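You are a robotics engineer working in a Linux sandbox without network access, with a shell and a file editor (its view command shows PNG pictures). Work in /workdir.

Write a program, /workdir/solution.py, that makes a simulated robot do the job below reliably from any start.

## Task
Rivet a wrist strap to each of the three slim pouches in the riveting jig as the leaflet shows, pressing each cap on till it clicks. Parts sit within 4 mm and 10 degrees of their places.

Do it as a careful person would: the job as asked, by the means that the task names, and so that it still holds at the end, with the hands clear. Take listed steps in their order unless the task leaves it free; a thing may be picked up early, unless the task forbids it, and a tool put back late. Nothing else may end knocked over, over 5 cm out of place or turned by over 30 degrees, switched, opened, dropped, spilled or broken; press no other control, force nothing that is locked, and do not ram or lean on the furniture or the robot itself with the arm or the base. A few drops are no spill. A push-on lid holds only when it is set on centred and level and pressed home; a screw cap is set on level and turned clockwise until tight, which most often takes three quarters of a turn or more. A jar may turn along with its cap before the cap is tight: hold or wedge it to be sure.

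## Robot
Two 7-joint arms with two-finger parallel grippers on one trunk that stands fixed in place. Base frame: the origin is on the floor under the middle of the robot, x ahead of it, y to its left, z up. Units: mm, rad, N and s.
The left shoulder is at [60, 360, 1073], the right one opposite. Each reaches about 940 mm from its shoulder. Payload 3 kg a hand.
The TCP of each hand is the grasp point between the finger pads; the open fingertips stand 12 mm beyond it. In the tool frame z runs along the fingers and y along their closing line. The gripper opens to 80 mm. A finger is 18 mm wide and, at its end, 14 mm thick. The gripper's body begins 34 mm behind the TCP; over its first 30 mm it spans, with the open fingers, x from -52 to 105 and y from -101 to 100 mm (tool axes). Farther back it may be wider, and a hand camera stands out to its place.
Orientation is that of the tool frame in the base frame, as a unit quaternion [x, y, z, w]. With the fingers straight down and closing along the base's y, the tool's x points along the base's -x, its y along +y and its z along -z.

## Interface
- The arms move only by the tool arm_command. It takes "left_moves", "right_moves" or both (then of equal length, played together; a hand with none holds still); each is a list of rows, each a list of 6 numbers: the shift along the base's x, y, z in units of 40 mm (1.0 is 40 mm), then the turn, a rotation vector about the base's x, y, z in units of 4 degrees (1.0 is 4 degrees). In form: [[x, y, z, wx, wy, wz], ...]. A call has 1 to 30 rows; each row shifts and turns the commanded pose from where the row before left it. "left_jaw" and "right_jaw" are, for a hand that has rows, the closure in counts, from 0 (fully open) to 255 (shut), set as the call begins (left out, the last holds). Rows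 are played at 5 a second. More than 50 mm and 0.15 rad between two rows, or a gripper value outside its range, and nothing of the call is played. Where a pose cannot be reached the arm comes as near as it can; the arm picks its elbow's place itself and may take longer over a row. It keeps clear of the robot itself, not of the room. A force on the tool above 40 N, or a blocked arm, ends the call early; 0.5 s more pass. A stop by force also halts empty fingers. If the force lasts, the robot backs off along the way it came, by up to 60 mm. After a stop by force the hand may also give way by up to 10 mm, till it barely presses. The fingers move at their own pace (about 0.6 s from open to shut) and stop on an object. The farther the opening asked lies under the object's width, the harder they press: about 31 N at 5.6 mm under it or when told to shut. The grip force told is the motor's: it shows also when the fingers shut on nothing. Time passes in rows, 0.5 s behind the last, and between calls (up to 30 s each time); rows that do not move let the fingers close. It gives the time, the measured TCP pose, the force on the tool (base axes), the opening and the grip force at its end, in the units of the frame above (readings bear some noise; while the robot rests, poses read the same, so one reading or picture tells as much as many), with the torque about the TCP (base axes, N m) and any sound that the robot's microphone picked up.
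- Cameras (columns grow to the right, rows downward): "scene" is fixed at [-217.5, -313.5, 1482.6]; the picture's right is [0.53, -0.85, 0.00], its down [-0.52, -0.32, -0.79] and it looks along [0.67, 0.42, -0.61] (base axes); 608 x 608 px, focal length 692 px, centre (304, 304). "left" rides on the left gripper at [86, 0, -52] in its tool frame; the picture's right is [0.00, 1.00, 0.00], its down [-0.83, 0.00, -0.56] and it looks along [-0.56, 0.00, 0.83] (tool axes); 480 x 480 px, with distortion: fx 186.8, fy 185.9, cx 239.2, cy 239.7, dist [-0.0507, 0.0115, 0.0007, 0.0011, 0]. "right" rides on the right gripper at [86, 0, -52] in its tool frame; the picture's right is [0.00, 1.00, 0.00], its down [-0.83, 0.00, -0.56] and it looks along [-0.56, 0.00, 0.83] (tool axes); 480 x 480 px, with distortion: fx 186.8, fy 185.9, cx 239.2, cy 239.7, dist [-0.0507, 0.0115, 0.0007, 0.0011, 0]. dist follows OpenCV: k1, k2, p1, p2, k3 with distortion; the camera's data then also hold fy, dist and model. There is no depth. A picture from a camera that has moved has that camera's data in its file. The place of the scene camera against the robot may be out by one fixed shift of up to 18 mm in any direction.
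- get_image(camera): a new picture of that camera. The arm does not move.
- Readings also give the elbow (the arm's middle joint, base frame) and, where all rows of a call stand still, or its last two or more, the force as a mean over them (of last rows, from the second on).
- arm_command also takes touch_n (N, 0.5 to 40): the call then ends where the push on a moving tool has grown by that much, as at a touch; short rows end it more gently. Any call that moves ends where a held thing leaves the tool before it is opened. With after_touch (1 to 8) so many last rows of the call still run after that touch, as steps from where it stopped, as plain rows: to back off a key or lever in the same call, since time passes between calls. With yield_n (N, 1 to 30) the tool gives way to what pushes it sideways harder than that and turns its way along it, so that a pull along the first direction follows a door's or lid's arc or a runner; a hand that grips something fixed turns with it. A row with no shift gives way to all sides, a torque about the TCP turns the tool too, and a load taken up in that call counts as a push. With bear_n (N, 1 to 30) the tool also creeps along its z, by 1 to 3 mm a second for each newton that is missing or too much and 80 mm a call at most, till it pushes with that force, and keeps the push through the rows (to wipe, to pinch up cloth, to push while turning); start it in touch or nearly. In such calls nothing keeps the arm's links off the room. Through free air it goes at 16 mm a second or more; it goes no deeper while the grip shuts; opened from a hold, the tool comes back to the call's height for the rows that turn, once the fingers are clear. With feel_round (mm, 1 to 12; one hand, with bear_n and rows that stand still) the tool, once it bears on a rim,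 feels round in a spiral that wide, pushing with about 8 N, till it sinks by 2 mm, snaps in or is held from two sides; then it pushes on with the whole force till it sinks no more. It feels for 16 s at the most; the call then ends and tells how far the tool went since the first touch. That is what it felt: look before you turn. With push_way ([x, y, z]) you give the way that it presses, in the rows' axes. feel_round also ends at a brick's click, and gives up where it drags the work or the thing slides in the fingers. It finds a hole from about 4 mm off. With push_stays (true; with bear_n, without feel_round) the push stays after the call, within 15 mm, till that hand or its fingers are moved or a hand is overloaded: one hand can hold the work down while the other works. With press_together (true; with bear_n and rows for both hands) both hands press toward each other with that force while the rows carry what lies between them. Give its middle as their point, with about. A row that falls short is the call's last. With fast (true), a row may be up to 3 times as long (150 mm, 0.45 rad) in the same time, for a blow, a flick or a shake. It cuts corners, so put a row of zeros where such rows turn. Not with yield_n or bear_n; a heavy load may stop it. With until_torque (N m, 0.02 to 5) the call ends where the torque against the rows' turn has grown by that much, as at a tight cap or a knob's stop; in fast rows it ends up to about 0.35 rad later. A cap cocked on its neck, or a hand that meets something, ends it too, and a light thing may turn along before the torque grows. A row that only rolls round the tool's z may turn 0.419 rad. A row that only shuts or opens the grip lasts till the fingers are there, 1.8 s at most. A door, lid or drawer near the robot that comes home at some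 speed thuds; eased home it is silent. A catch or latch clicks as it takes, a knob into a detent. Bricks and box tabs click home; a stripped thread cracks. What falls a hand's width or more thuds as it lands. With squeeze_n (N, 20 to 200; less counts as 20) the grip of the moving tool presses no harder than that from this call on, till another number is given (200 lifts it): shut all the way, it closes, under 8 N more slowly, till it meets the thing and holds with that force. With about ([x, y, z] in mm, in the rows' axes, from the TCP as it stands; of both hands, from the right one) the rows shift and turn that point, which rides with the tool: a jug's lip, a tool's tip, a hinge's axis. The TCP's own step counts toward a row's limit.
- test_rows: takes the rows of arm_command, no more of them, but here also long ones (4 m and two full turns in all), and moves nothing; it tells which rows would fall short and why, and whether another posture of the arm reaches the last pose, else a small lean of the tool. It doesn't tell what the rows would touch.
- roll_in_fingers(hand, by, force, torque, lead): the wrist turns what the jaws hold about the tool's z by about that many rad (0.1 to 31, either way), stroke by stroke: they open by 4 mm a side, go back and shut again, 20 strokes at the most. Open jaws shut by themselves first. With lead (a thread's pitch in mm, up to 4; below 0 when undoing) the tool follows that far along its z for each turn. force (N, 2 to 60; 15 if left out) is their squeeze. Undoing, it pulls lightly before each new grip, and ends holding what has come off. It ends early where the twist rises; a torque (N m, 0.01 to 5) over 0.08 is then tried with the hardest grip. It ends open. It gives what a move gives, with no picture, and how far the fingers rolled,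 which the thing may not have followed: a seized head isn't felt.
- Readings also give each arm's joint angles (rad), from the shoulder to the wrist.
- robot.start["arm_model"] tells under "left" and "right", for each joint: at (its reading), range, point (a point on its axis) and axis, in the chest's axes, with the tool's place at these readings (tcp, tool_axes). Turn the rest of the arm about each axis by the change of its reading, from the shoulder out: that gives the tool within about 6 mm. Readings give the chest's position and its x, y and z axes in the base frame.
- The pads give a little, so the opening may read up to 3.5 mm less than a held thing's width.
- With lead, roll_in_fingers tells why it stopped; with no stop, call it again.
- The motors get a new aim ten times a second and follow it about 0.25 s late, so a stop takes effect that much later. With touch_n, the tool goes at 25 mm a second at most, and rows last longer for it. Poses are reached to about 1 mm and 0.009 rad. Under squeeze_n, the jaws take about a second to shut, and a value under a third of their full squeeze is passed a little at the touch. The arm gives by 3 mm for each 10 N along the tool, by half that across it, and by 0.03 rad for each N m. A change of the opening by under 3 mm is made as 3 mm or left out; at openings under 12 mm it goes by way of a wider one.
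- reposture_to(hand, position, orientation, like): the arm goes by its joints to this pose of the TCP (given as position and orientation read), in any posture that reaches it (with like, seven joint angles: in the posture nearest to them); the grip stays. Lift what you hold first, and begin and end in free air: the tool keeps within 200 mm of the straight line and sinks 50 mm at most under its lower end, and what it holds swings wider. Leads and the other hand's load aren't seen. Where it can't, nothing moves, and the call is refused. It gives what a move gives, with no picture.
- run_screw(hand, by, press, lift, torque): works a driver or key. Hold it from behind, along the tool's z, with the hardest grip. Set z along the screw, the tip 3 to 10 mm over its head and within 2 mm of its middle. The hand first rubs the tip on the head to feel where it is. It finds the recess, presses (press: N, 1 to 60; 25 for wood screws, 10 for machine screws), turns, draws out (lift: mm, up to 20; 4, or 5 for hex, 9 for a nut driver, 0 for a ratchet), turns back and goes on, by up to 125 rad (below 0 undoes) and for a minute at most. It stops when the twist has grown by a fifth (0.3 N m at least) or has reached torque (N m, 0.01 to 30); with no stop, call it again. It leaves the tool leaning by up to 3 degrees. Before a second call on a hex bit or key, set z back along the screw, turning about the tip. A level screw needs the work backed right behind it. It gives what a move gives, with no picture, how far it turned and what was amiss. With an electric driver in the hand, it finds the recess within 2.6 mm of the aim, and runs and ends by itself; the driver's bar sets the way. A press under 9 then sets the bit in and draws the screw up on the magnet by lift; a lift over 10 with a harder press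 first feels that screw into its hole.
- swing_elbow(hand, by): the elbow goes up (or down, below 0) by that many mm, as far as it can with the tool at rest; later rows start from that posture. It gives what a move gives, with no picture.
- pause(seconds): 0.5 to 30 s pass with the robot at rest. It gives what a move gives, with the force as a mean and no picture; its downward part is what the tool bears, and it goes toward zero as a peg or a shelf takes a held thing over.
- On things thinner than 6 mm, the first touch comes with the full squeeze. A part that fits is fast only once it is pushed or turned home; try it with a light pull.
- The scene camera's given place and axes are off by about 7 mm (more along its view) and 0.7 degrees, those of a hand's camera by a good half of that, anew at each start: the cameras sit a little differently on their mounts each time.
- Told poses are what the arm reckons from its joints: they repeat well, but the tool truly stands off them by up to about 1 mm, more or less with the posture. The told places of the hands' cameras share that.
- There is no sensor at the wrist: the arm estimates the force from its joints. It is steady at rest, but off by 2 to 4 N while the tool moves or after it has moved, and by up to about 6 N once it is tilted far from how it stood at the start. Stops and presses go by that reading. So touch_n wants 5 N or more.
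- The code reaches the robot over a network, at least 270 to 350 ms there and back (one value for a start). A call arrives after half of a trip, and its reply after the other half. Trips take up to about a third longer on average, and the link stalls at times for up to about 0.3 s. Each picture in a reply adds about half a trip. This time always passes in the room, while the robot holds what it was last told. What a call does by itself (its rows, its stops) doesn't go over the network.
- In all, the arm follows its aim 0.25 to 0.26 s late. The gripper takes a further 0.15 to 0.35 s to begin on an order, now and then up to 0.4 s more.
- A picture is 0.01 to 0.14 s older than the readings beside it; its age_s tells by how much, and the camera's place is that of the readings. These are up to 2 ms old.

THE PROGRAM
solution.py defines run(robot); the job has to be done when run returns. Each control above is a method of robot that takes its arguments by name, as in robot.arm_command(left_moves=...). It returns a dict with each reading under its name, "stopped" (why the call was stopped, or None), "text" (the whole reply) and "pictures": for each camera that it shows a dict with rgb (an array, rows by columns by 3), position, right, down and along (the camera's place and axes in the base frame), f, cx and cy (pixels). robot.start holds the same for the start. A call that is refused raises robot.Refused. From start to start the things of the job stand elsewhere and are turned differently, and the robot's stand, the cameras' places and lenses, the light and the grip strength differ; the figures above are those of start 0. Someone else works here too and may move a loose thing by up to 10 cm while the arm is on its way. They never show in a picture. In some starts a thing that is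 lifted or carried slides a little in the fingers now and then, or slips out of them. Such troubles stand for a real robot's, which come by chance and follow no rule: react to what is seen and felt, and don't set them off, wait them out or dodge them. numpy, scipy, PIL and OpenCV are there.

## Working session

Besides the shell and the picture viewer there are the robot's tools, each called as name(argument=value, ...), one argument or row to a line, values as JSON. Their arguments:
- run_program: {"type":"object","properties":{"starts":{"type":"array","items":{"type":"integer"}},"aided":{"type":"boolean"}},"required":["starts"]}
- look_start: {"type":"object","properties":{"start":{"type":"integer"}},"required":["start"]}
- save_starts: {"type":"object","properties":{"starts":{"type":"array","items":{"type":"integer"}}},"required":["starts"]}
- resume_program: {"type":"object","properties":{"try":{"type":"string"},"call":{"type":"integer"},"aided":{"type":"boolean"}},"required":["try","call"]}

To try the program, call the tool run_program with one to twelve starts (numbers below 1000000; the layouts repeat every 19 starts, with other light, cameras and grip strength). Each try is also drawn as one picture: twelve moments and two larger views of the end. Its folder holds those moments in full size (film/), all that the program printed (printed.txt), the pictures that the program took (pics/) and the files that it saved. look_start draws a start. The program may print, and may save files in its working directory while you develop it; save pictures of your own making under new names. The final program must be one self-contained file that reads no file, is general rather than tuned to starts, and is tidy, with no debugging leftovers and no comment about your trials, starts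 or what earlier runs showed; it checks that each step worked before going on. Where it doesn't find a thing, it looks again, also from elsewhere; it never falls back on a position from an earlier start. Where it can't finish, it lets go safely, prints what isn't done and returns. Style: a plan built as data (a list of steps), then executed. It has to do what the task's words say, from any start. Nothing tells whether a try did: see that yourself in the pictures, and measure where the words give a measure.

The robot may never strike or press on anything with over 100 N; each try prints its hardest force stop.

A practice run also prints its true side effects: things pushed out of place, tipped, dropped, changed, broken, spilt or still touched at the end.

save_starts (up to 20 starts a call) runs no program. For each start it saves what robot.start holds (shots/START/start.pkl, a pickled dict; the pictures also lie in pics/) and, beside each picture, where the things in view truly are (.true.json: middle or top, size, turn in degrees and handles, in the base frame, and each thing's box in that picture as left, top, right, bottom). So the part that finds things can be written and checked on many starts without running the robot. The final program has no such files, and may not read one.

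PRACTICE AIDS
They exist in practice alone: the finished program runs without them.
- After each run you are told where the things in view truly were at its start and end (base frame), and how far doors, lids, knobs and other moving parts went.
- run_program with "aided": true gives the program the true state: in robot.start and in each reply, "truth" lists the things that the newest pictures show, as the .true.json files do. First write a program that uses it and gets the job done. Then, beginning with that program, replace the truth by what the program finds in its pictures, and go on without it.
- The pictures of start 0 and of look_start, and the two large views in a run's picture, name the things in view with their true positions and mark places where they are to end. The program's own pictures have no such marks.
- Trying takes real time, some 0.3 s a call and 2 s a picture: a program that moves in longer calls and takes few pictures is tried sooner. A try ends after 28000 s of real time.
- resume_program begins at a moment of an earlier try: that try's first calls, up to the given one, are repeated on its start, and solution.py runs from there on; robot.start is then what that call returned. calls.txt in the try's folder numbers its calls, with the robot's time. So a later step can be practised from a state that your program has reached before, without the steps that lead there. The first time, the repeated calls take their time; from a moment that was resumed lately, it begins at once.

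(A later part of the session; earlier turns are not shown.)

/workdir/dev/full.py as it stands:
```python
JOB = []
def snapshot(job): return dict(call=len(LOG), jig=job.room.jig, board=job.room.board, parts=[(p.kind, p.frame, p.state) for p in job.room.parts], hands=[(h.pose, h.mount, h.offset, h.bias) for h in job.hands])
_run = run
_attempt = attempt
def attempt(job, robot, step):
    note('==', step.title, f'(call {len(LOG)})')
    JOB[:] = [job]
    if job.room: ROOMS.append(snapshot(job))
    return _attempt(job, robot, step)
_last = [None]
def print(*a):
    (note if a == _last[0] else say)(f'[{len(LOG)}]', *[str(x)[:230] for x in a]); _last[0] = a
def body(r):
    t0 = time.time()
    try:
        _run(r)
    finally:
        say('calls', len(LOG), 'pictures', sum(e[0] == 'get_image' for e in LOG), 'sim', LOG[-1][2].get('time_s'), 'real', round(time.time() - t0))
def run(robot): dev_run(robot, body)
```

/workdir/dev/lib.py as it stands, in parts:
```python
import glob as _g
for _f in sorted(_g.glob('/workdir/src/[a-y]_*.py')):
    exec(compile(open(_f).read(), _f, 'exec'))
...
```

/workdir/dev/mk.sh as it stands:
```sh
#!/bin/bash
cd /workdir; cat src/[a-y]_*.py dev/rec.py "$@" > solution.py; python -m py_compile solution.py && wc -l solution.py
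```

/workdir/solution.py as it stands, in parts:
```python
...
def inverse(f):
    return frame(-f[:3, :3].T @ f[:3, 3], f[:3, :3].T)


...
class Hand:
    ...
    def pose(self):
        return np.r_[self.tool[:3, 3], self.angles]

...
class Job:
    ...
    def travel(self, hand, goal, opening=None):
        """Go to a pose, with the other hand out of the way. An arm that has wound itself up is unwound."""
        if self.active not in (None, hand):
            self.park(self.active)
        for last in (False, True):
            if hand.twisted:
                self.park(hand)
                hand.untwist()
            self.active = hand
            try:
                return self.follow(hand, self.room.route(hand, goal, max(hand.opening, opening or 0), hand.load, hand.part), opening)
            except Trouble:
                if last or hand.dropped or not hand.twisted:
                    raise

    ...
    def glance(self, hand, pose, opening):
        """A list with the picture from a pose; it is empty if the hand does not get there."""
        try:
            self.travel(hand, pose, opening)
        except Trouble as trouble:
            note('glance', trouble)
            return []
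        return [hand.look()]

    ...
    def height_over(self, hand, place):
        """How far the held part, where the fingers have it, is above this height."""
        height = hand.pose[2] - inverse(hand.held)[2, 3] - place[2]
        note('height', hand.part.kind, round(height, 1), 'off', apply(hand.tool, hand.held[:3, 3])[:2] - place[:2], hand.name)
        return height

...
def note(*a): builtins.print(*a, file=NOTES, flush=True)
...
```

```bash
cd /workdir && cat src/g_grips.py
```

```text
# ---------------------------------------------------------------- grips

Grip = namedtuple('Grip', 'pose opening width grade')
Grip.__doc__ = """A way to take a part, with the jaws' opening before and their width on it. `grade`
tells how often the part has then to be set down and taken anew before it can go into the jig."""

YAWS = sorted(span(-120, 120, 10), key=abs)
LEAST_TILT, MOST_TILT = {'post': -30, 'pouch': -70, 'tab': -30, 'cap': -46}, 48
FLIPPING_GRIP = (15, 45, 108, 0)
LEVEL = {'post': 5, 'pouch': 5, 'tab': 3.5, 'cap': 12}
STEM_WIDTH, HEAD_WIDTH, CAP_WIDTH, POUCH_WIDTH = 3.4, 11.0, 11.7, 46.5
# Where along a tab it can be held, and its width there.
TAB_HOLDS = ((-1, 20.8), (5, 20.8), (8.5, 20.8), (-8, 20.8), (TAB_RING, 17), (-20, 17), (-29, 17), (-32, 17), (TAB_STUD, 7.5), (-49, 7.5))


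def post_grips(place):
    """By the stem; in a corner, with one finger sweeping it in. A lying post is stood up, or else first moved into the open."""
    lean, azimuth = lean_of(place), heading(place[:3, 2])
    head, stem, tip = apply(place, [(0, 0, 2), (0, 0, POST_HEAD + 1), (0, 0, POST_LENGTH)])
    if lean < 10:
        for yaw in YAWS:
            yield Grip(pose_at(stem, (5, 0, FINGERTIP), yaw), 20, STEM_WIDTH, 0)
        for along, aside, tilt, yaw in itertools.product((0, -5), (0, 15, -15, 34, -34), (-3, -6, -10, -20), span(-40, 40, 5)):
            yield Grip(pose_at(stem, (along, aside, FINGERTIP + 1), yaw, tilt), min(OPEN, 20 + 2 * abs(aside)), STEM_WIDTH, 1)
    elif lean < 70:
        for side, tilt in itertools.product((1, -1), (0, 10, 20, 30)):
            above_head = apply(place, (0, 0, POST_HEAD + 1 + abs(lean - tilt) / 10))
            yield Grip(pose_at(above_head, (side * (4 - tilt / 5), 0, FINGERTIP), azimuth + 90 - 90 * side, side * tilt), 22, STEM_WIDTH, 1)
    else:
        yield Grip(pose_at(head, (-5, 0, 8.7), azimuth, 45), 24, HEAD_WIDTH, 1)
        yield Grip(pose_at(head, (3, 0, 9.3), azimuth + 180, -28), 24, HEAD_WIDTH, 1)
        under = np.r_[tip[:2], bottom(placed(place, SOLIDS['post']))]
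        for askew, half_turn in itertools.product((0, 10, -10, 20, -20, 30, -30), (0, 180)):
            yield Grip(pose_at(under, (0, 0, FINGERTIP + 1), azimuth + half_turn + askew), 18 + abs(askew) / 10, STEM_WIDTH, 2)


def pouch_grips(place):
    """Across the body; for the jig, from the flap's end, where the camera sees the hole. One that
    lies on its face is taken by the far end, so that the hand can tip it over its flap."""
    for choice in [*itertools.product((15, 19), (0, -20, 20, 40), (55, 75, 95, 35, 115, 25), (0, 180)), FLIPPING_GRIP]:
        height, tilt, along, half_turn = choice
        middle = apply(place, (along, POUCH_MIDDLE[1], POUCH_HIGH[2] / 2))
        pose = np.r_[middle + (0, 0, height - POUCH_HIGH[2] / 2 + abs(tilt) / 15), yaw_of(place) + half_turn, tilt]
        grade = 1 + (choice != FLIPPING_GRIP) if lean_of(place) > 90 else int(choice != (15, 0, 55, 0) or lean_of(place) > 1)
        yield Grip(pose, 53 + height, POUCH_WIDTH, grade)


def tab_grips(place):
    """Across the head; where there is no room for that, by the ring or the band."""
    lowest = bottom(placed(place, SOLIDS['tab'][:1]))
    for (along, width), spare, half_turn in itertools.product(TAB_HOLDS, (11, 6.5), (0, 180)):
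        x, y, z = apply(place, (along, 0, 0))
        pose = pose_at((x, y, max(lowest, z - 2.5)), (0, 0, FINGERTIP + 0.6), yaw_of(place) + half_turn)
        yield Grip(pose, width + spare, width, int((along, half_turn) != (-1, 0) or lean_of(place) > 9))


def cap_grips(place):
    """By its rim. A toppled cap gets a quarter turn, twice if it lies on its dome, or is first moved into the open."""
    lean, azimuth, middle = lean_of(place), heading(place[:3, 2]), apply(place, (0, 0, 2.4))
    if lean < 50:
        for along, tilt, rise, yaw in itertools.product((0, -4, 4), (0, -15), (0, 2), YAWS):
            pose = pose_at(place[:3, 3], (along, 0, FINGERTIP + 0.8 + rise - tilt / 8), yaw, tilt)
            yield Grip(pose, 26 + rise, CAP_WIDTH, int(any((along, tilt, rise, lean > 1))))
    elif lean < 135:
        yield Grip(pose_at(middle, (-3, 0, 10.2), azimuth, 45), 24, CAP_WIDTH, 1)
        yield Grip(pose_at(middle, (3, 0, 9.3), azimuth + 180, -28), 24, CAP_WIDTH, 1)
        for quarter, width in enumerate((CAP_WIDTH, CAP_TOP - 1) * 2):
            yield Grip(pose_at(middle, (0, 0, FINGERTIP - 4), azimuth + 90 * quarter), 24, width, 2)
    else:
        for yaw in span(-165, 180, 15):
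            yield Grip(pose_at(middle, (-3.2, 0, 11.2), yaw, 45), 24, CAP_WIDTH, 1)
            yield Grip(pose_at(middle, (0, 0, FINGERTIP - 3.5), yaw), 24, CAP_WIDTH, 2)


Kind = namedtuple('Kind', 'spot mark settle views height backs least shape spread grips centre')
Kind.__doc__ = """How a part is found: `spot` gives places where its `mark` may be, and `settle` its frame from so
many `views`, taken from this `height` and these distances, at `least` with this support. How it is measured from
nearby: its `shape` and the `spread` of the fit. How it is taken: its `grips`, which bring its `centre` midway
between the fingers."""
NEAR_FIRST, FAR_FIRST = (15, 70, 110, 150), (70, 100, 45, 150, 15)
KINDS = {
    'post': Kind(spot_posts, (0, 0, 4), settle_post, 3, 105, NEAR_FIRST, 0.5, post_shape, FLAT, post_grips, (0, 0, 8)),
    'pouch': Kind(spot_pouches, (*POUCH_MIDDLE, 0), settle_pouch, 2, 150, FAR_FIRST, 0.5,
                  pouch_shape, FLAT_TURNING, pouch_grips, (*POUCH_MIDDLE, 0)),
    'tab': Kind(spot_tabs, (TAB_STUD, 0, 0), settle_tab, 2, 120, NEAR_FIRST, 0.32, lying_tab_shape, FLAT_TURNING, tab_grips, (0, 0, 0)),
    'cap': Kind(spot_caps, (0, 0, 2.4), settle_cap, 3, 105, NEAR_FIRST, 0.55, cap_shape, FLAT, cap_grips, (0, 0, 2.4)),
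}


def footprint(part):
    """A level frame under a part's mark, at the height of its underside."""
    return level(*apply(part.frame, KINDS[part.kind].mark)[:2], bottom(part.solid[:2]), yaw_of(part.frame))


def lay(room, part, place):
    """Note where a part was seen. If it lies nearly level, or nearly on the floor, it is taken to do so exactly."""
    middle = apply(place, (*KINDS[part.kind].centre[:2], 0))
    part.frame = level(*place[:2, 3], middle[2], yaw_of(place)) if lean_of(place) < LEVEL[part.kind] else place
    if part.kind == 'cap':
        lowest, sunk = apply(part.frame, turned(CAP_PROFILE))[:, 2].min(), 1.5
    else:
        lowest, sunk = bottom(part.solid[:1]) if lean_of(part.frame) < 10 else math.inf, 3.5
    gap = lowest - room.floor(middle, part)
    if -sunk < gap < 2.5:
        part.frame = frame((0, 0, -gap)) @ part.frame


def wound(hand, pose):
    """The pose with its yaw counted the way that the wrist can turn."""
    middle = heading(pose[:2] - hand.shoulder[:2]) - 45 * hand.side
    return np.r_[pose[:3], middle + wrap(pose[3] - middle), pose[4]]


def choose_grip(room, part, hands, able, limit=math.inf, spent=()):
    """The easiest hand and grip for a part, or None. Only the `able` hands reach its place in the
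    jig. Setting the part down once counts 10 toward the limit, a tight place up to 25; without a
    limit, the hand may go where it has next to no room."""
    options = []
    for rank, hand in enumerate(hands):
        grips = [grip._replace(pose=wound(hand, grip.pose), grade=max(grip.grade, int(hand not in able)))
                 for grip in KINDS[part.kind].grips(part.frame) if 10 * grip.grade < limit]
        gaps = room.gaps(hand, [grip.pose for grip in grips], 40, only_tall=True) if grips else []
        for grip, gap in zip(grips, gaps):
            effort = (10 * grip.grade + 1.2 * max(0, 20 - gap) + 0.05 * max(0, 80 - reach_margin(hand, grip.pose)) + rank
                      + 0.01 * (abs(grip.pose[3]) + abs(grip.pose[4])) + 0.1 * abs(grip.opening - grips[0].opening)
                      + 8 * sum(hand is used and np.abs(grip.pose - pose).max() < 8 for used, pose in spent))
            if effort < limit and gap > -1.5:
                options.append((effort, hand, grip))
    for tall, low in ((2.5, 0.3 if spent else 2.5), (-1.5, 0.3))[:1 + (limit == math.inf)]:
        for _, hand, grip in sorted(options, key=lambda option: option[0]):
            if room.allows(hand, grip.pose, grip.opening, (), part, tall, low):
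                return hand, grip
    return None


def choose_slide(room, part, hands, able):
    """For a part that has no room round it: a hand, a pose with the shut fingers on its top, and
    a shift that slides it to where it can be taken; else None."""
    start, others = part.frame, room.things(but=part)
    frames, halves = (np.array(column) for column in zip(*placed(level(0, 0, 2) @ start, SOLIDS[part.kind][:2])))
    top = np.r_[apply(start, KINDS[part.kind].centre)[:2], frames[0, 2, 3] + halves[0, 2] - 2]
    for distance, azimuth in itertools.product((15, 30, 50), yaw_of(start) + span(0, 330, 30)):
        shift = np.r_[turn(0, 0, azimuth)[:2, 0] * distance, 0, 0, 0]
        gaps = separation(np.array([frame(share * shift[:3]) @ frames for share in span(0, 1, 0.2)]), halves, others)
        part.frame = frame(shift[:3]) @ start
        better = gaps.min() > min(gaps[0] - 0.5, 0) and choose_grip(room, part, hands, able)
        part.frame = start
        for hand, yaw, ahead in itertools.product(hands, (0, 90, -90, 180), (0, 4, 8)) if better else ():
            pose = wound(hand, pose_at(top + ahead * unit(shift[:3]), (0, 0, FINGERTIP), yaw_of(start) + yaw))
            if all(room.allows(hand, pose + share * shift, 0, (), part, tall=5, low=1) for share in (0, 0.5, 1)):
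                return hand, pose, shift
    return None


def choose_sweep(room, hands, place):
    """For a pouch that stands on its edge: a hand and the poses between which its shut fingers push it over; else None."""
    def space(side):
        pieces = placed(place @ level(-POUCH_MIDDLE[0], 45 * side - POUCH_MIDDLE[1], 12), SOLIDS['pouch'])
        return separation(np.array([[middle for middle, _ in pieces]]), np.array([half for _, half in pieces]), room.things())[0]

    for side, hand, yaw in itertools.product(sorted((1, -1), key=space, reverse=True), hands, (0, 180, 90, -90)):
        ends = [wound(hand, pose_at(apply(place, (0, side * y, 42)), (0, 0, FINGERTIP), yaw_of(place) + yaw)) for y in (-50, 25)]
        if abs(ends[0][3] - ends[1][3]) < 1 and all(room.allows(hand, pose, 0, tall=12) for pose in ends):
            return (hand, *ends)
    return None


def level_tilt(part, held):
    """The tilt that comes nearest to making a held part upright."""
    return float(np.clip(math.degrees(math.atan2(held[0, 2], -held[2, 2])), LEAST_TILT[part.kind], MOST_TILT))


def withdrawn(pose, rise):
    """Where the open fingers go from a part: up, or back if it has to fall over toward the hand."""
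    return np.r_[apply(tool_frame(pose), (0, 0, -70)), pose[3:]] if is_flipping(pose) else raised(pose, rise)


def is_free(room, part, place):
    """Whether a part could lie at this place on the table, well apart from the other things."""
    pieces = placed(place, SOLIDS[part.kind])
    points = np.vstack([apply(inverse(room.jig) @ middle, corners(-half, half))[:, :2] for middle, half in pieces])
    low, high = np.transpose(TABLE_TOP)
    frames, halves = (np.array(column) for column in zip(*pieces))
    return (points > low + 25).all() and (points < high - 25).all() and separation(frames[None], halves, room.things(but=part))[0] > 25


def choose_rest(room, hand, hands, able):
    """A pose that sets the held part down where it can be taken in a better grip, and its frame there.
    To give a cap a quarter turn, the camera has to dip past the table's edge."""
    part, held, grip, load = hand.part, hand.held, hand.grip, hand.load[:2]
    tilt = level_tilt(part, held) if grip.grade < 2 else grip.pose[4]
    lowest = (finger_solid if part.kind == 'cap' else hand_solid)(grip.opening) + load
    height = room.table - bottom(placed(tool_frame((0, 0, 0, 0, tilt)), lowest))
    resting = tool_frame((0, 0, 0, 0, tilt)) @ held
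    twist, righted = yaw_of(resting), grip.grade < 2 and (part.kind != 'cap' or lean_of(resting) < 45)
    yaws = sorted(span(-180, 165, 15), key=lambda yaw: yaw ** 2 + wrap(yaw + twist) ** 2)
    spots = sorted(apply(room.jig, grid(span(-170, 50, 20), span(-430, 610, 20), [0])), key=lambda spot: apart(spot, hand.pose))
    for choosy, spot, yaw in itertools.product((True, False), spots, yaws):
        pose = wound(hand, np.r_[spot[:2], height, yaw, tilt])
        if any(np.abs(pose - tried).max() < 40 for _, tried in part.spent):
            continue
        rest = tool_frame(pose) @ held
        if righted:
            rest = level(*rest[:2, 3], room.table, yaw_of(rest))
        if reach_margin(hand, pose) > 40 and is_free(room, part, rest) and room.allows(hand, raised(pose, 8), grip.opening, load, part, low=8) \
                and room.allows(hand, withdrawn(pose, 25), grip.opening, (), part, tall=10):
            before, part.frame = part.frame, rest
            better = choose_grip(room, part, hands, able, 4 if righted else 14)
            part.frame = before
            if better or not choosy:
                return pose, rest
    raise Trouble(f'no free spot for the {part.kind}')
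```

```bash
cd /workdir && cat > dev/final.py <<'EOF'
import glob, re, py_compile
text = ''.join(open(p).read() for p in sorted(glob.glob('/workdir/src/[a-y]_*.py')))
text = re.sub(r'\n *note\(.*\)(?=\n)', '', text)
text = text.replace("        except Trouble as trouble:\n            return []", "        except Trouble:\n            return []")
text = text.replace("""        height = hand.pose[2] - inverse(hand.held)[2, 3] - place[2]
        return height
""", """        return hand.pose[2] - inverse(hand.held)[2, 3] - place[2]
""")
text = re.sub(r'\n{2,}(# -{64})', r'\n\n\n\1', text).rstrip('\n') + '\n'
assert 'note(' not in text
open('/workdir/solution.py', 'w').write(text)
py_compile.compile('/workdir/solution.py', doraise=True)
print(len(text.splitlines()), 'lines')
EOF
python dev/final.py && cp solution.py tmp/final_v33.py && (python -m pyflakes solution.py || true) && dev/mk.sh dev/full.py
```

```text
2055 lines
2136 solution.py
python3.13: No module named pyflakes
```

run_program(
  starts=[112,113,114,115,116,117,118,119,120,121,122,123],
)

```text
start 112: the program ran to its end; ended at 750 s after 397 calls; force stops 0; side effects: none; picture: runs/035_start112/film.png
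truly, at the start (base frame, mm): rivet post middle [565.0, -39.0, 744.0], turned 52.0 degrees; slim pouch middle [474.0, 385.0, 751.0], turned -14.0 degrees; short strap tab middle [484.0, -90.0, 763.0], turned -180.0 degrees; rivet post middle [546.0, -17.0, 747.0], turned -124.0 degrees; slim pouch middle [499.0, 487.0, 751.0], turned -179.0 degrees; short strap tab middle [484.0, -140.0, 763.0], turned -180.0 degrees; rivet post middle [557.0, -272.0, 747.0], turned -51.0 degrees; slim pouch middle [570.0, 621.0, 751.0], turned 174.0 degrees; short strap tab middle [484.0, -190.0, 763.0], turned -180.0 degrees; rivet cap middle [602.0, -90.0, 763.0], turned -90.0 degrees; rivet cap middle [602.0, -140.0, 763.0], turned -90.0 degrees; rivet cap middle [602.0, -190.0, 763.0], turned -90.0 degrees; strap leaflet middle [684.0, 165.0, 888.0], turned -90.0 degrees; short wrist strap middle [394.0, -190.0, 751.0]; rivet board middle [540.0, -140.0, 751.0], turned -90.0 degrees; short wrist strap middle [394.0, -140.0, 751.0]
truly, at the end (base frame, mm): slim pouch middle [533.0, 81.0, 761.0], turned 180.0 degrees; short strap tab middle [447.0, 260.0, 765.0], turned -180.0 degrees; slim pouch middle [533.0, 270.0, 761.0], turned 180.0 degrees; short strap tab middle [448.0, 165.0, 765.0], turned 180.0 degrees; rivet post middle [470.0, 165.0, 764.0], turned -50.0 degrees; slim pouch middle [533.0, 175.0, 761.0], turned 180.0 degrees; short strap tab middle [447.0, 70.0, 765.0], turned -180.0 degrees; rivet cap middle [470.0, 260.0, 770.0], turned -90.0 degrees; short wrist strap middle [358.0, 260.0, 752.0]
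[287] lay a strap tab over the right post: the tab slipped out of the fingers
[398] All three straps are riveted.
calls 398 pictures 92 sim 749.9 real 1469

start 113: the program ran to its end; ended at 139 s after 62 calls; force stops 0; side effects: none; picture: runs/035_start113/film.png
truly, at the start (base frame, mm): rivet post middle [732.0, -26.0, 747.0], turned -34.0 degrees; slim pouch middle [495.0, 490.0, 751.0], turned 174.0 degrees; short strap tab middle [480.0, -5.0, 763.0], turned 175.0 degrees; rivet post middle [623.0, -91.0, 756.0], turned 2.0 degrees; slim pouch middle [462.0, 601.0, 751.0], turned 171.0 degrees; short strap tab middle [476.0, -55.0, 763.0], turned 175.0 degrees; rivet post middle [601.0, 82.0, 747.0], turned -34.0 degrees; slim pouch middle [590.0, 768.0, 751.0], turned 69.0 degrees; short strap tab middle [472.0, -104.0, 763.0], turned 175.0 degrees; rivet cap middle [598.0, -15.0, 763.0], turned -95.0 degrees; rivet cap middle [594.0, -64.0, 763.0], turned -95.0 degrees; rivet cap middle [590.0, -114.0, 763.0], turned -95.0 degrees; strap leaflet middle [734.0, 265.0, 888.0], turned -90.0 degrees; riveting jig middle [565.0, 265.0, 754.0], turned -90.0 degrees; rivet board middle [533.0, -59.0, 751.0], turned -95.0 degrees; short wrist strap middle [383.0, -97.0, 751.0]
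truly, at the end (base frame, mm): slim pouch middle [495.0, 490.0, 751.0], turned 174.0 degrees; short strap tab middle [480.0, -5.0, 763.0], turned 175.0 degrees; rivet post middle [623.0, -91.0, 756.0], turned 2.0 degrees; slim pouch middle [462.0, 601.0, 751.0], turned 171.0 degrees; short strap tab middle [476.0, -55.0, 763.0], turned 175.0 degrees; slim pouch middle [590.0, 768.0, 751.0], turned 69.0 degrees; short strap tab middle [472.0, -104.0, 763.0], turned 175.0 degrees; rivet cap middle [598.0, -15.0, 763.0], turned -95.0 degrees; rivet cap middle [594.0, -64.0, 763.0], turned -95.0 degrees; rivet cap middle [590.0, -114.0, 763.0], turned -95.0 degrees
[34] calibrate the right camera: the right arm did not arrive (out of reach)
[63] Not done: calibrate the right camera; find the posts, tabs and caps; set a post into the left anvil; set a post into the middle anvil; set a post into the right anvil; lay a pouch over the left post; lay a pouch over the middle po
calls 63 pictures 18 sim 139.3 real 201

start 114: the program ran to its end; ended at 478 s after 259 calls; force stops 0; side effects: none; picture: runs/035_start114/film.png
truly, at the start (base frame, mm): rivet post middle [289.0, 116.0, 747.0], turned -100.0 degrees; slim pouch middle [453.0, 487.0, 751.0], turned -175.0 degrees; short strap tab middle [346.0, 9.0, 763.0], turned -176.0 degrees; rivet post middle [592.0, -124.0, 747.0], turned 124.0 degrees; slim pouch middle [522.0, 589.0, 751.0], turned 176.0 degrees; short strap tab middle [350.0, -41.0, 763.0], turned -176.0 degrees; rivet post middle [498.0, -48.0, 756.0], turned -77.0 degrees; slim pouch middle [391.0, 734.0, 751.0], turned 57.0 degrees; short strap tab middle [353.0, -91.0, 763.0], turned -176.0 degrees; rivet cap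 middle [465.0, 17.0, 763.0], turned -86.0 degrees; rivet cap middle [468.0, -33.0, 763.0], turned -86.0 degrees; rivet cap middle [471.0, -83.0, 763.0], turned -86.0 degrees; strap leaflet middle [634.0, 265.0, 888.0], turned -90.0 degrees; riveting jig middle [465.0, 265.0, 754.0], turned -90.0 degrees; rivet board middle [406.0, -37.0, 751.0], turned -86.0 degrees; short wrist strap middle [264.0, -97.0, 750.0]
truly, at the end (base frame, mm): slim pouch middle [483.0, 371.0, 761.0], turned 179.0 degrees; short strap tab middle [397.0, 361.0, 765.0], turned -180.0 degrees; slim pouch middle [483.0, 276.0, 761.0], turned 179.0 degrees; short strap tab middle [398.0, 265.0, 765.0], turned -180.0 degrees; slim pouch middle [483.0, 180.0, 761.0], turned 180.0 degrees; short strap tab middle [398.0, 170.0, 765.0], turned -180.0 degrees; rivet cap middle [420.0, 360.0, 770.0], turned -86.0 degrees; rivet cap middle [420.0, 265.0, 770.0], turned -86.0 degrees; rivet cap middle [420.0, 170.0, 770.0], turned -86.0 degrees; short wrist strap middle [308.0, 360.0, 752.0]; short wrist strap middle [309.0, 264.0, 752.0]; riveting jig middle [465.0, 265.0, 754.0], turned -90.0 degrees; strap leaflet middle [634.0, 265.0, 888.0], turned -90.0 degrees
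[260] All three straps are riveted.
calls 260 pictures 59 sim 478.3 real 1018

start 115: the program ran to its end; ended at 690 s after 357 calls; force stops 0; side effects: none; picture: runs/035_start115/film.png
truly, at the start (base frame, mm): rivet post middle [650.0, -149.0, 747.0], turned -57.0 degrees; slim pouch middle [415.0, 443.0, 751.0], turned 172.0 degrees; short strap tab middle [406.0, -29.0, 763.0], turned -180.0 degrees; slim pouch middle [513.0, 532.0, 751.0], turned -179.0 degrees; short strap tab middle [406.0, -79.0, 763.0], turned -180.0 degrees; rivet post middle [488.0, -233.0, 747.0], turned 4.0 degrees; slim pouch middle [399.0, 722.0, 751.0], turned -176.0 degrees; short strap tab middle [406.0, -129.0, 763.0], turned -180.0 degrees; rivet cap middle [524.0, -29.0, 763.0], turned -90.0 degrees; rivet cap middle [524.0, -79.0, 763.0], turned -90.0 degrees; rivet cap middle [524.0, -129.0, 763.0], turned -90.0 degrees; strap leaflet middle [634.0, 215.0, 888.0], turned -90.0 degrees; riveting jig middle [465.0, 215.0, 754.0], turned -90.0 degrees; rivet board middle [462.0, -79.0, 751.0], turned -90.0 degrees; short wrist strap middle [316.0, -129.0, 751.0]; short wrist strap middle [316.0, -29.0, 751.0]
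truly, at the end (base frame, mm): rivet post middle [420.0, 120.0, 764.0], turned -130.0 degrees; slim pouch middle [483.0, 131.0, 761.0], turned 180.0 degrees; short strap tab middle [398.0, 310.0, 765.0], turned 180.0 degrees; slim pouch middle [483.0, 320.0, 761.0], turned 180.0 degrees; short strap tab middle [398.0, 215.0, 765.0], turned -180.0 degrees; slim pouch middle [483.0, 226.0, 761.0], turned 179.0 degrees; short strap tab middle [398.0, 120.0, 765.0], turned 180.0 degrees; rivet cap middle [420.0, 310.0, 770.0], turned -90.0 degrees; rivet cap middle [420.0, 215.0, 770.0], turned -90.0 degrees; rivet cap middle [420.0, 120.0, 770.0], turned -90.0 degrees; short wrist strap middle [309.0, 310.0, 752.0]; short wrist strap middle [309.0, 215.0, 752.0]; riveting jig middle [465.0, 215.0, 754.0], turned -90.0 degrees
[119] lay a pouch over the left post: a pouch was no longer where it had been
[190] lay a pouch over the middle post: the pouch does not go into its place
[358] All three straps are riveted.
calls 358 pictures 79 sim 690.1 real 1382

start 116: the program ran to its end; ended at 721 s after 384 calls; force stops 1, the hardest at 40 N; side effects: none; picture: runs/035_start116/film.png
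truly, at the start (base frame, mm): rivet post middle [442.0, -161.0, 744.0], turned -148.0 degrees; slim pouch middle [590.0, 348.0, 751.0], turned -162.0 degrees; short strap tab middle [353.0, -239.0, 763.0], turned -165.0 degrees; rivet post middle [594.0, -278.0, 747.0], turned 172.0 degrees; slim pouch middle [368.0, 344.0, 751.0], turned -6.0 degrees; short strap tab middle [366.0, -287.0, 763.0], turned -165.0 degrees; rivet post middle [326.0, -212.0, 756.0], turned -74.0 degrees; slim pouch middle [431.0, 510.0, 751.0], turned 172.0 degrees; short strap tab middle [380.0, -335.0, 763.0], turned -165.0 degrees; rivet cap middle [467.0, -207.0, 763.0], turned -75.0 degrees; rivet cap middle [481.0, -256.0, 763.0], turned -75.0 degrees; rivet cap middle [494.0, -304.0, 763.0], turned -75.0 degrees; strap leaflet middle [635.0, 65.0, 888.0], turned -90.0 degrees; riveting jig middle [465.0, 65.0, 754.0], turned -90.0 degrees; rivet board middle [421.0, -272.0, 751.0], turned -75.0 degrees; short wrist strap middle [293.0, -359.0, 751.0]
truly, at the end (base frame, mm): slim pouch middle [483.0, -19.0, 761.0], turned 179.0 degrees; short strap tab middle [398.0, 160.0, 765.0], turned -180.0 degrees; rivet post middle [420.0, 66.0, 764.0], turned 157.0 degrees; slim pouch middle [483.0, 171.0, 761.0], turned 179.0 degrees; short strap tab middle [398.0, 65.0, 765.0], turned -179.0 degrees; rivet post middle [420.0, 160.0, 764.0], turned -45.0 degrees; slim pouch middle [483.0, 76.0, 761.0], turned 179.0 degrees; short strap tab middle [398.0, -30.0, 765.0], turned -179.0 degrees; rivet cap middle [420.0, 160.0, 770.0], turned -74.0 degrees; rivet cap middle [420.0, 66.0, 770.0], turned -73.0 degrees; rivet cap middle [420.0, -29.0, 770.0], turned -74.0 degrees;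 rivet board middle [421.0, -272.0, 751.0], turned -74.0 degrees
[63] set a post into the left anvil: the post slipped out of the fingers
[273] lay a strap tab over the right post: the tab slipped out of the fingers
[385] All three straps are riveted.
calls 385 pictures 96 sim 721.2 real 1420

start 117: the program ran to its end; ended at 484 s after 253 calls; force stops 0; side effects: none; picture: runs/035_start117/film.png
truly, at the start (base frame, mm): rivet post middle [623.0, -243.0, 747.0], turned 28.0 degrees; slim pouch middle [389.0, 336.0, 751.0], turned 169.0 degrees; short strap tab middle [434.0, -140.0, 763.0], turned -180.0 degrees; slim pouch middle [536.0, 443.0, 751.0], turned 165.0 degrees; short strap tab middle [434.0, -190.0, 763.0], turned -180.0 degrees; rivet post middle [482.0, -65.0, 747.0], turned -164.0 degrees; slim pouch middle [449.0, 597.0, 751.0], turned -164.0 degrees; short strap tab middle [434.0, -240.0, 763.0], turned -180.0 degrees; rivet cap middle [552.0, -140.0, 763.0], turned -90.0 degrees; rivet cap middle [552.0, -190.0, 763.0], turned -90.0 degrees; rivet cap middle [552.0, -240.0, 763.0], turned -90.0 degrees; strap leaflet middle [634.0, 115.0, 888.0], turned -90.0 degrees; riveting jig middle [465.0, 115.0, 754.0], turned -90.0 degrees; rivet board middle [490.0, -190.0, 751.0], turned -90.0 degrees; short wrist strap middle [344.0, -140.0, 751.0]; short wrist strap middle [344.0, -240.0, 751.0]
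truly, at the end (base frame, mm): rivet post middle [420.0, 21.0, 764.0], turned 20.0 degrees; slim pouch middle [482.0, 220.0, 761.0], turned 179.0 degrees; rivet post middle [420.0, 115.0, 764.0], turned -166.0 degrees; slim pouch middle [483.0, 126.0, 761.0], turned 179.0 degrees; slim pouch middle [483.0, 31.0, 761.0], turned 179.0 degrees; rivet cap middle [420.0, 210.0, 770.0], turned -90.0 degrees; rivet cap middle [420.0, 115.0, 770.0], turned -90.0 degrees; short wrist strap middle [308.0, 209.0, 752.0]
[254] All three straps are riveted.
calls 254 pictures 56 sim 483.3 real 1015

start 118: the program ran to its end; ended at 581 s after 301 calls; force stops 0; side effects: none; picture: runs/035_start118/film.png
truly, at the start (base frame, mm): rivet post middle [381.0, -365.0, 747.0], turned 15.0 degrees; slim pouch middle [427.0, 288.0, 751.0], turned 172.0 degrees; short strap tab middle [375.0, -200.0, 763.0], turned -175.0 degrees; rivet post middle [443.0, -122.0, 747.0], turned -104.0 degrees; slim pouch middle [589.0, 402.0, 751.0], turned 171.0 degrees; short strap tab middle [379.0, -250.0, 763.0], turned -175.0 degrees; rivet post middle [543.0, -179.0, 744.0], turned 109.0 degrees; slim pouch middle [354.0, 504.0, 751.0], turned 176.0 degrees; short strap tab middle [384.0, -300.0, 763.0], turned -175.0 degrees; rivet cap middle [493.0, -189.0, 763.0], turned -85.0 degrees; rivet cap middle [497.0, -239.0, 763.0], turned -85.0 degrees; rivet cap middle [502.0, -289.0, 763.0], turned -85.0 degrees; strap leaflet middle [635.0, 65.0, 888.0], turned -90.0 degrees; riveting jig middle [465.0, 65.0, 754.0], turned -90.0 degrees; rivet board middle [435.0, -245.0, 751.0], turned -85.0 degrees; short wrist strap middle [295.0, -308.0, 751.0]
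truly, at the end (base frame, mm): rivet post middle [420.0, 66.0, 764.0], turned 14.0 degrees; slim pouch middle [483.0, 170.0, 761.0], turned 179.0 degrees; short strap tab middle [398.0, 160.0, 765.0], turned 180.0 degrees; slim pouch middle [483.0, 75.0, 761.0], turned 179.0 degrees; short strap tab middle [397.0, 65.0, 765.0], turned -179.0 degrees; rivet post middle [420.0, -30.0, 764.0], turned 67.0 degrees; slim pouch middle [483.0, -20.0, 761.0], turned 179.0 degrees; short strap tab middle [397.0, -31.0, 765.0], turned -179.0 degrees; rivet cap middle [420.0, 160.0, 770.0], turned -84.0 degrees; rivet cap middle [420.0, 66.0, 770.0], turned -85.0 degrees; rivet cap middle [420.0, -30.0, 770.0], turned -85.0 degrees; rivet board middle [435.0, -245.0, 751.0], turned -85.0 degrees
[302] All three straps are riveted.
calls 302 pictures 69 sim 580.7 real 1155

start 119: the program ran to its end; ended at 633 s after 324 calls; force stops 0; side effects: none; picture: runs/035_start119/film.png
truly, at the start (base frame, mm): rivet post middle [565.0, -326.0, 747.0], turned -68.0 degrees; slim pouch middle [482.0, 323.0, 751.0], turned 180.0 degrees; short strap tab middle [415.0, -150.0, 763.0], turned 177.0 degrees; rivet post middle [519.0, -103.0, 744.0], turned -49.0 degrees; slim pouch middle [593.0, 452.0, 751.0], turned -174.0 degrees; short strap tab middle [413.0, -200.0, 763.0], turned 177.0 degrees; rivet post middle [306.0, -24.0, 747.0], turned -64.0 degrees; slim pouch middle [559.0, 586.0, 751.0], turned -74.0 degrees; short strap tab middle [410.0, -250.0, 763.0], turned 177.0 degrees; rivet cap middle [533.0, -155.0, 763.0], turned -93.0 degrees; rivet cap middle [531.0, -205.0, 763.0], turned -93.0 degrees; rivet cap middle [529.0, -255.0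, 763.0], turned -93.0 degrees; strap leaflet middle [634.0, 115.0, 888.0], turned -90.0 degrees; rivet board middle [469.0, -202.0, 751.0], turned -93.0 degrees; riveting jig middle [465.0, 115.0, 754.0], turned -90.0 degrees; short wrist strap middle [321.0, -246.0, 751.0]
truly, at the end (base frame, mm): rivet post middle [420.0, 115.0, 764.0], turned -68.0 degrees; slim pouch middle [483.0, 220.0, 761.0], turned 179.0 degrees; short strap tab middle [397.0, 211.0, 765.0], turned -180.0 degrees; rivet post middle [420.0, 20.0, 764.0], turned -17.0 degrees; slim pouch middle [483.0, 125.0, 761.0], turned 179.0 degrees; short strap tab middle [398.0, 116.0, 765.0], turned 179.0 degrees; slim pouch middle [483.0, 30.0, 761.0], turned 179.0 degrees; short strap tab middle [398.0, 20.0, 765.0], turned -179.0 degrees; rivet cap middle [420.0, 211.0, 770.0], turned -93.0 degrees; rivet cap middle [420.0, 115.0, 770.0], turned -91.0 degrees; rivet cap middle [420.0, 20.0, 770.0], turned -93.0 degrees; short wrist strap middle [308.0, 210.0, 752.0]
[325] All three straps are riveted.
calls 325 pictures 75 sim 633.1 real 1241

start 120: the program ran to its end; ended at 618 s after 313 calls; force stops 0; side effects: none; picture: runs/035_start120/film.png
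truly, at the start (base frame, mm): rivet post middle [709.0, -77.0, 747.0], turned 76.0 degrees; slim pouch middle [453.0, 379.0, 751.0], turned -167.0 degrees; short strap tab middle [484.0, -90.0, 763.0], turned -180.0 degrees; rivet post middle [506.0, -267.0, 747.0], turned 166.0 degrees; slim pouch middle [447.0, 494.0, 751.0], turned -170.0 degrees; short strap tab middle [484.0, -140.0, 763.0], turned -180.0 degrees; rivet post middle [550.0, -261.0, 747.0], turned 176.0 degrees; slim pouch middle [435.0, 617.0, 751.0], turned -27.0 degrees; short strap tab middle [484.0, -190.0, 763.0], turned -180.0 degrees; rivet cap middle [602.0, -90.0, 763.0], turned -90.0 degrees; rivet cap middle [602.0, -140.0, 763.0], turned -90.0 degrees; rivet cap middle [602.0, -190.0, 763.0], turned -90.0 degrees; strap leaflet middle [684.0, 165.0, 888.0], turned -90.0 degrees; riveting jig middle [515.0, 165.0, 754.0], turned -90.0 degrees; short wrist strap middle [394.0, -190.0, 751.0]; rivet board middle [540.0, -140.0, 751.0], turned -90.0 degrees
truly, at the end (base frame, mm): slim pouch middle [533.0, 270.0, 761.0], turned 179.0 degrees; short strap tab middle [448.0, 260.0, 765.0], turned -180.0 degrees; rivet post middle [470.0, 165.0, 764.0], turned 165.0 degrees; slim pouch middle [533.0, 175.0, 761.0], turned 180.0 degrees; short strap tab middle [448.0, 165.0, 765.0], turned -180.0 degrees; slim pouch middle [533.0, 80.0, 761.0], turned 179.0 degrees; short strap tab middle [448.0, 70.0, 765.0], turned -180.0 degrees; rivet cap middle [470.0, 260.0, 770.0], turned -90.0 degrees; rivet cap middle [470.0, 165.0, 770.0], turned -90.0 degrees; rivet cap middle [470.0, 70.0, 770.0], turned -90.0 degrees; short wrist strap middle [358.0, 260.0, 752.0]
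[314] All three straps are riveted.
calls 314 pictures 67 sim 617.8 real 1245

start 121: the program ran to its end; ended at 547 s after 295 calls; force stops 0; side effects: none; picture: runs/035_start121/film.png
truly, at the start (base frame, mm): rivet post middle [592.0, -141.0, 747.0], turned 173.0 degrees; slim pouch middle [504.0, 277.0, 751.0], turned -175.0 degrees; short strap tab middle [491.0, -219.0, 763.0], turned 178.0 degrees; rivet post middle [533.0, -121.0, 747.0], turned 120.0 degrees; slim pouch middle [427.0, 499.0, 751.0], turned 111.0 degrees; short strap tab middle [489.0, -269.0, 763.0], turned 178.0 degrees; rivet post middle [572.0, -245.0, 756.0], turned -145.0 degrees; slim pouch middle [640.0, 518.0, 751.0], turned 151.0 degrees; short strap tab middle [487.0, -319.0, 763.0], turned 178.0 degrees; rivet cap middle [609.0, -223.0, 763.0], turned -92.0 degrees; rivet cap middle [607.0, -273.0, 763.0], turned -92.0 degrees; rivet cap middle [606.0, -323.0, 763.0], turned -92.0 degrees; strap leaflet middle [685.0, 65.0, 888.0], turned -90.0 degrees; riveting jig middle [515.0, 65.0, 754.0], turned -90.0 degrees; rivet board middle [545.0, -271.0, 751.0], turned -92.0 degrees; short wrist strap middle [398.0, -316.0, 751.0]
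truly, at the end (base frame, mm): rivet post middle [470.0, -29.0, 764.0], turned 135.0 degrees; slim pouch middle [532.0, 171.0, 761.0], turned 179.0 degrees; slim pouch middle [533.0, -19.0, 761.0], turned 180.0 degrees; rivet post middle [470.0, 66.0, 764.0], turned -133.0 degrees; slim pouch middle [533.0, 76.0, 761.0], turned 179.0 degrees; rivet cap middle [470.0, 160.0, 770.0], turned -93.0 degrees; rivet board middle [545.0, -270.0, 751.0], turned -92.0 degrees
[73] set a post into the middle anvil: the post slipped out of the fingers
[296] All three straps are riveted.
calls 296 pictures 68 sim 546.7 real 1156

start 122: the program ran to its end; ended at 521 s after 261 calls; force stops 0; side effects: none; picture: runs/035_start122/film.png
truly, at the start (base frame, mm): rivet post middle [442.0, -13.0, 747.0], turned 3.0 degrees; slim pouch middle [484.0, 379.0, 751.0], turned -180.0 degrees; short strap tab middle [398.0, -93.0, 763.0], turned -177.0 degrees; rivet post middle [473.0, -282.0, 747.0], turned 48.0 degrees; slim pouch middle [497.0, 509.0, 751.0], turned 33.0 degrees; short strap tab middle [401.0, -143.0, 763.0], turned -177.0 degrees; rivet post middle [584.0, -129.0, 747.0], turned -141.0 degrees; slim pouch middle [476.0, 663.0, 751.0], turned -161.0 degrees; short strap tab middle [403.0, -193.0, 763.0], turned -177.0 degrees; rivet cap middle [517.0, -88.0, 763.0], turned -87.0 degrees; rivet cap middle [519.0, -138.0, 763.0], turned -87.0 degrees; rivet cap middle [521.0, -188.0, 763.0], turned -87.0 degrees; strap leaflet middle [635.0, 165.0, 888.0], turned -90.0 degrees; riveting jig middle [465.0, 165.0, 754.0], turned -90.0 degrees; rivet board middle [457.0, -141.0, 751.0], turned -87.0 degrees; short wrist strap middle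 [309.0, -97.0, 751.0]
truly, at the end (base frame, mm): slim pouch middle [483.0, 270.0, 761.0], turned 180.0 degrees; short strap tab middle [398.0, 260.0, 765.0], turned 180.0 degrees; slim pouch middle [483.0, 175.0, 761.0], turned 179.0 degrees; short strap tab middle [398.0, 165.0, 765.0], turned -179.0 degrees; rivet post middle [420.0, 165.0, 764.0], turned -165.0 degrees; slim pouch middle [483.0, 80.0, 761.0], turned 179.0 degrees; short strap tab middle [398.0, 70.0, 765.0], turned -179.0 degrees; rivet cap middle [420.0, 260.0, 770.0], turned -87.0 degrees; rivet cap middle [420.0, 165.0, 770.0], turned -87.0 degrees; rivet cap middle [420.0, 70.0, 770.0], turned -82.0 degrees; short wrist strap middle [309.0, 260.0, 752.0]
[262] All three straps are riveted.
calls 262 pictures 56 sim 520.5 real 1095

start 123: the program ran to its end; ended at 540 s after 284 calls; force stops 0; side effects: none; picture: runs/035_start123/film.png
truly, at the start (base frame, mm): rivet post middle [446.0, 125.0, 747.0], turned 178.0 degrees; slim pouch middle [623.0, 353.0, 751.0], turned -169.0 degrees; short strap tab middle [507.0, -112.0, 763.0], turned 174.0 degrees; rivet post middle [693.0, -265.0, 747.0], turned 60.0 degrees; slim pouch middle [717.0, 494.0, 751.0], turned 102.0 degrees; short strap tab middle [502.0, -161.0, 763.0], turned 174.0 degrees; rivet post middle [809.0, -138.0, 747.0], turned 49.0 degrees; slim pouch middle [528.0, 519.0, 751.0], turned -109.0 degrees; short strap tab middle [497.0, -211.0, 763.0], turned 174.0 degrees; rivet cap middle [625.0, -123.0, 763.0], turned -96.0 degrees; rivet cap middle [620.0, -173.0, 763.0], turned -96.0 degrees; rivet cap middle [615.0, -223.0, 763.0], turned -96.0 degrees; rivet board middle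 [558.0, -167.0, 751.0], turned -96.0 degrees; short wrist strap middle [408.0, -202.0, 749.0]; short wrist strap middle [413.0, -153.0, 750.0]; short wrist strap middle [418.0, -103.0, 750.0]
truly, at the end (base frame, mm): slim pouch middle [633.0, 220.0, 761.0], turned 179.0 degrees; short strap tab middle [548.0, 210.0, 765.0], turned 180.0 degrees; rivet post middle [570.0, 115.0, 764.0], turned 55.0 degrees; slim pouch middle [633.0, 31.0, 761.0], turned 180.0 degrees; short strap tab middle [548.0, 115.0, 765.0], turned -180.0 degrees; slim pouch middle [633.0, 125.0, 761.0], turned 179.0 degrees; short strap tab middle [548.0, 20.0, 765.0], turned -180.0 degrees; rivet cap middle [570.0, 210.0, 770.0], turned -96.0 degrees; rivet cap middle [570.0, 115.0, 770.0], turned -96.0 degrees; rivet cap middle [570.0, 20.0, 770.0], turned -96.0 degrees; short wrist strap middle [459.0, 210.0, 752.0]
[285] All three straps are riveted.
calls 285 pictures 63 sim 539.8 real 1149
```

```bash
cd /workdir && cat dev/nt.sh; grep -n "" runs/035_start113/notes.txt | sed -n '30,110p' | cut -c1-260
```

```text
#!/bin/bash
# nt.sh RUN from to : notes between two calls
awk -v a=$2 -v b=$3 '/^  #[0-9]+ /{n=substr($1,2)+0} n>=a && n<=b' /workdir/runs/$1*/notes.txt | sed -e 's/Grip(pose=array//; s/  */ /g' | cut -c1-${4:-200}
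30:  fit11 either pics [21, 23] at [558.99 495.09 741.26] yaw 174.2 lean 0.9 moved [-0.01 -0.12 -0.  ] support 0.53
31:  fit12 either pics [21, 23] at [433.91 507.93 762.47] yaw -5.9 lean 178.2 moved [-1.08  0.76  0.4 ] support 0.66
32:  fit13 either pics [21, 23] at [433.9  507.92 762.47] yaw -5.8 lean 178.2 moved [-0.02 -0.01 -0.  ] support 0.69
33:  fit14 either pics [21, 23] at [548.27 473.92 764.35] yaw 174.0 lean 179.4 moved [-0.53 -0.48  2.28] support 0.54
34:  fit15 either pics [21, 23] at [548.28 473.82 764.35] yaw 174.1 lean 179.4 moved [ 0.01 -0.1  -0.  ] support 0.45
35:examined pouch [494.9  493.03 740.07] -> [432.44 486.31 740.31] -6 2 0.9658884530258819
36:  #24 t=49.7 l [604.6, 769.5, 836.8] F [1.3, -1.8, -2.5] w 30.2 {'left_jaw': 159}  
37:  #26 t=53.5 l [588.8, 784.5, 838.9] F [-0.8, -1.4, -1.5] w 30.2 {'left_jaw': 159}  
38:  fit16 either pics [25, 27] at [578.61 706.37 740.23] yaw 69.7 lean 1.4 moved [-0.49 -0.85  0.16] support 0.63
39:  fit17 either pics [25, 27] at [578.62 706.35 740.23] yaw 69.7 lean 1.4 moved [ 0.01 -0.01  0.  ] support 0.55
40:  fit18 either pics [25, 27] at [601.91 831.99 739.99] yaw -110.6 lean 0.7 moved [ 1.09 -0.85 -0.08] support 0.80
41:  fit19 either pics [25, 27] at [601.92 831.98 739.99] yaw -110.6 lean 0.7 moved [ 0.01 -0.01  0.  ] support 0.82
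42:  fit20 either pics [25, 27] at [560.7  723.25 761.37] yaw 69.7 lean 177.7 moved [-0.78 -0.34 -0.7 ] support 0.57
43:  fit21 either pics [25, 27] at [560.73 723.24 761.37] yaw 69.8 lean 177.7 moved [ 0.02 -0.02  0.  ] support 0.48
44:  fit22 either pics [25, 27] at [622.26 824.01 762.2 ] yaw -110.7 lean 179.4 moved [ 0.82 -1.45  0.13] support 0.68
45:  fit23 either pics [25, 27] at [622.3  823.97 762.2 ] yaw -110.6 lean 179.4 moved [ 0.04 -0.03  0.  ] support 0.63
46:examined pouch [588.46 768.53 740.07] -> [601.92 831.98 739.99] -111 1 0.8181818181818181
47:== calibrate the right camera (call 28)
48:  #28 t=58.6 l [328.8, 559.4, 999.2] F [-1.7, -2.4, -0.5] w 30.2   
49:  #29 t=64.0 r [568.3, 194.5, 889.8] F [-2.7, -0.1, -0.1] w 79.9 {'right_jaw': 0}  
50:  #31 t=66.5 r [567.0, 200.4, 795.3] F [-1.7, 1.4, 0.2] w 79.9 {'right_jaw': 0}  
51:  #32 t=68.7 r [566.6, 201.5, 794.4] F [-0.2, 0.4, 1.5] w 79.9   
52:  #33 t=69.8 r [565.0, 200.5, 792.6] F [-1.7, 2.2, 0.3] w 79.9 {'right_jaw': 0}  
53:[34] calibrate the right camera: the right arm did not arrive (out of reach)
54:== calibrate the right camera (call 34)
55:  #34 t=71.7 r [568.0, 195.7, 887.9] F [-1.5, 0.5, 3.0] w 79.9 {'right_jaw': 0}  
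56:  #36 t=74.3 r [566.5, 199.9, 793.1] F [-1.8, 1.7, -1.2] w 79.9 {'right_jaw': 0}  
57:  #37 t=76.0 r [566.8, 200.0, 794.4] F [-1.0, 2.0, -0.5] w 79.9   
58:  #38 t=77.0 r [566.4, 199.8, 793.2] F [-0.4, -1.1, 0.6] w 79.9 {'right_jaw': 0}  
59:[39] calibrate the right camera: the right arm did not arrive (out of reach)
60:== calibrate the right camera (call 39)
61:  #39 t=79.2 r [567.6, 196.4, 887.2] F [-1.1, 0.6, 1.4] w 79.9 {'right_jaw': 0}  
62:  #41 t=81.6 r [566.3, 200.5, 794.4] F [-0.9, 1.2, 0.9] w 79.9 {'right_jaw': 0}  
63:  #42 t=83.2 r [566.1, 200.4, 793.9] F [-2.2, 2.2, 1.5] w 79.9   
64:  #43 t=84.3 r [565.7, 200.0, 792.9] F [-3.4, 1.0, 1.7] w 79.9 {'right_jaw': 0}  
65:[44] calibrate the right camera: the right arm did not arrive (out of reach)
66:== clear the hands (call 44)
67:  #44 t=90.4 r [331.1, -560.0, 999.8] F [-1.9, 0.2, 0.2] w 79.9   
68:== calibrate the right camera (call 45)
69:  #45 t=95.0 r [568.0, 196.7, 886.8] F [-1.7, 1.2, 1.1] w 79.9 {'right_jaw': 0}  
70:  #47 t=98.4 r [566.4, 200.9, 795.2] F [-3.2, 1.3, -0.3] w 79.9 {'right_jaw': 0}  
71:  #48 t=99.8 r [566.4, 200.9, 795.2] F [-3.1, 1.4, -0.2] w 79.9   
72:  #49 t=101.0 r [565.8, 200.5, 793.1] F [-1.6, 2.2, 2.3] w 79.9 {'right_jaw': 0}  
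73:[50] calibrate the right camera: the right arm did not arrive (out of reach)
74:== clear the hands (call 50)
75:  #50 t=106.5 r [329.2, -559.2, 1000.9] F [-1.7, 1.0, -0.8] w 79.9   
76:== calibrate the right camera (call 51)
77:  #51 t=111.8 r [567.8, 195.1, 887.5] F [0.0, 1.7, -0.5] w 79.9 {'right_jaw': 0}  
78:  #53 t=115.0 r [565.3, 200.5, 794.9] F [-1.7, 2.1, -1.4] w 79.9 {'right_jaw': 0}  
79:  #54 t=116.4 r [565.4, 200.4, 794.9] F [-1.7, 2.1, -1.4] w 79.9   
80:  #55 t=117.4 r [564.9, 200.4, 793.6] F [-1.8, 1.5, 1.7] w 79.9 {'right_jaw': 0}  
81:[56] calibrate the right camera: the right arm did not arrive (out of reach)
82:== clear the hands (call 56)
83:  #56 t=122.7 r [329.5, -559.1, 999.9] F [-0.6, 1.5, 0.1] w 79.9   
84:== calibrate the right camera (call 57)
85:  #57 t=128.0 r [567.5, 195.2, 888.2] F [-2.3, 1.3, 0.1] w 79.9 {'right_jaw': 0}  
86:  #59 t=130.6 r [566.7, 200.7, 793.9] F [-1.8, 0.5, 1.3] w 79.9 {'right_jaw': 0}  
87:  #60 t=132.9 r [565.6, 201.6, 794.0] F [-1.0, 2.1, -0.1] w 79.9   
88:  #61 t=134.0 r [565.6, 200.8, 793.1] F [-1.7, -0.5, 0.3] w 79.9 {'right_jaw': 0}  
89:[62] calibrate the right camera: the right arm did not arrive (out of reach)
90:== clear the hands (call 62)
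91:  #62 t=139.3 r [329.5, -558.9, 1000.1] F [-0.8, 0.8, -0.1] w 79.9   
92:[63] Not done: calibrate the right camera; find the posts, tabs and caps; set a post into the left anvil; set a post into the middle anvil; set a post into the right anvil; lay a pouch over the left post; lay a pouch over the middle po
93:calls 63 pictures 18 sim 139.3 real 201
```

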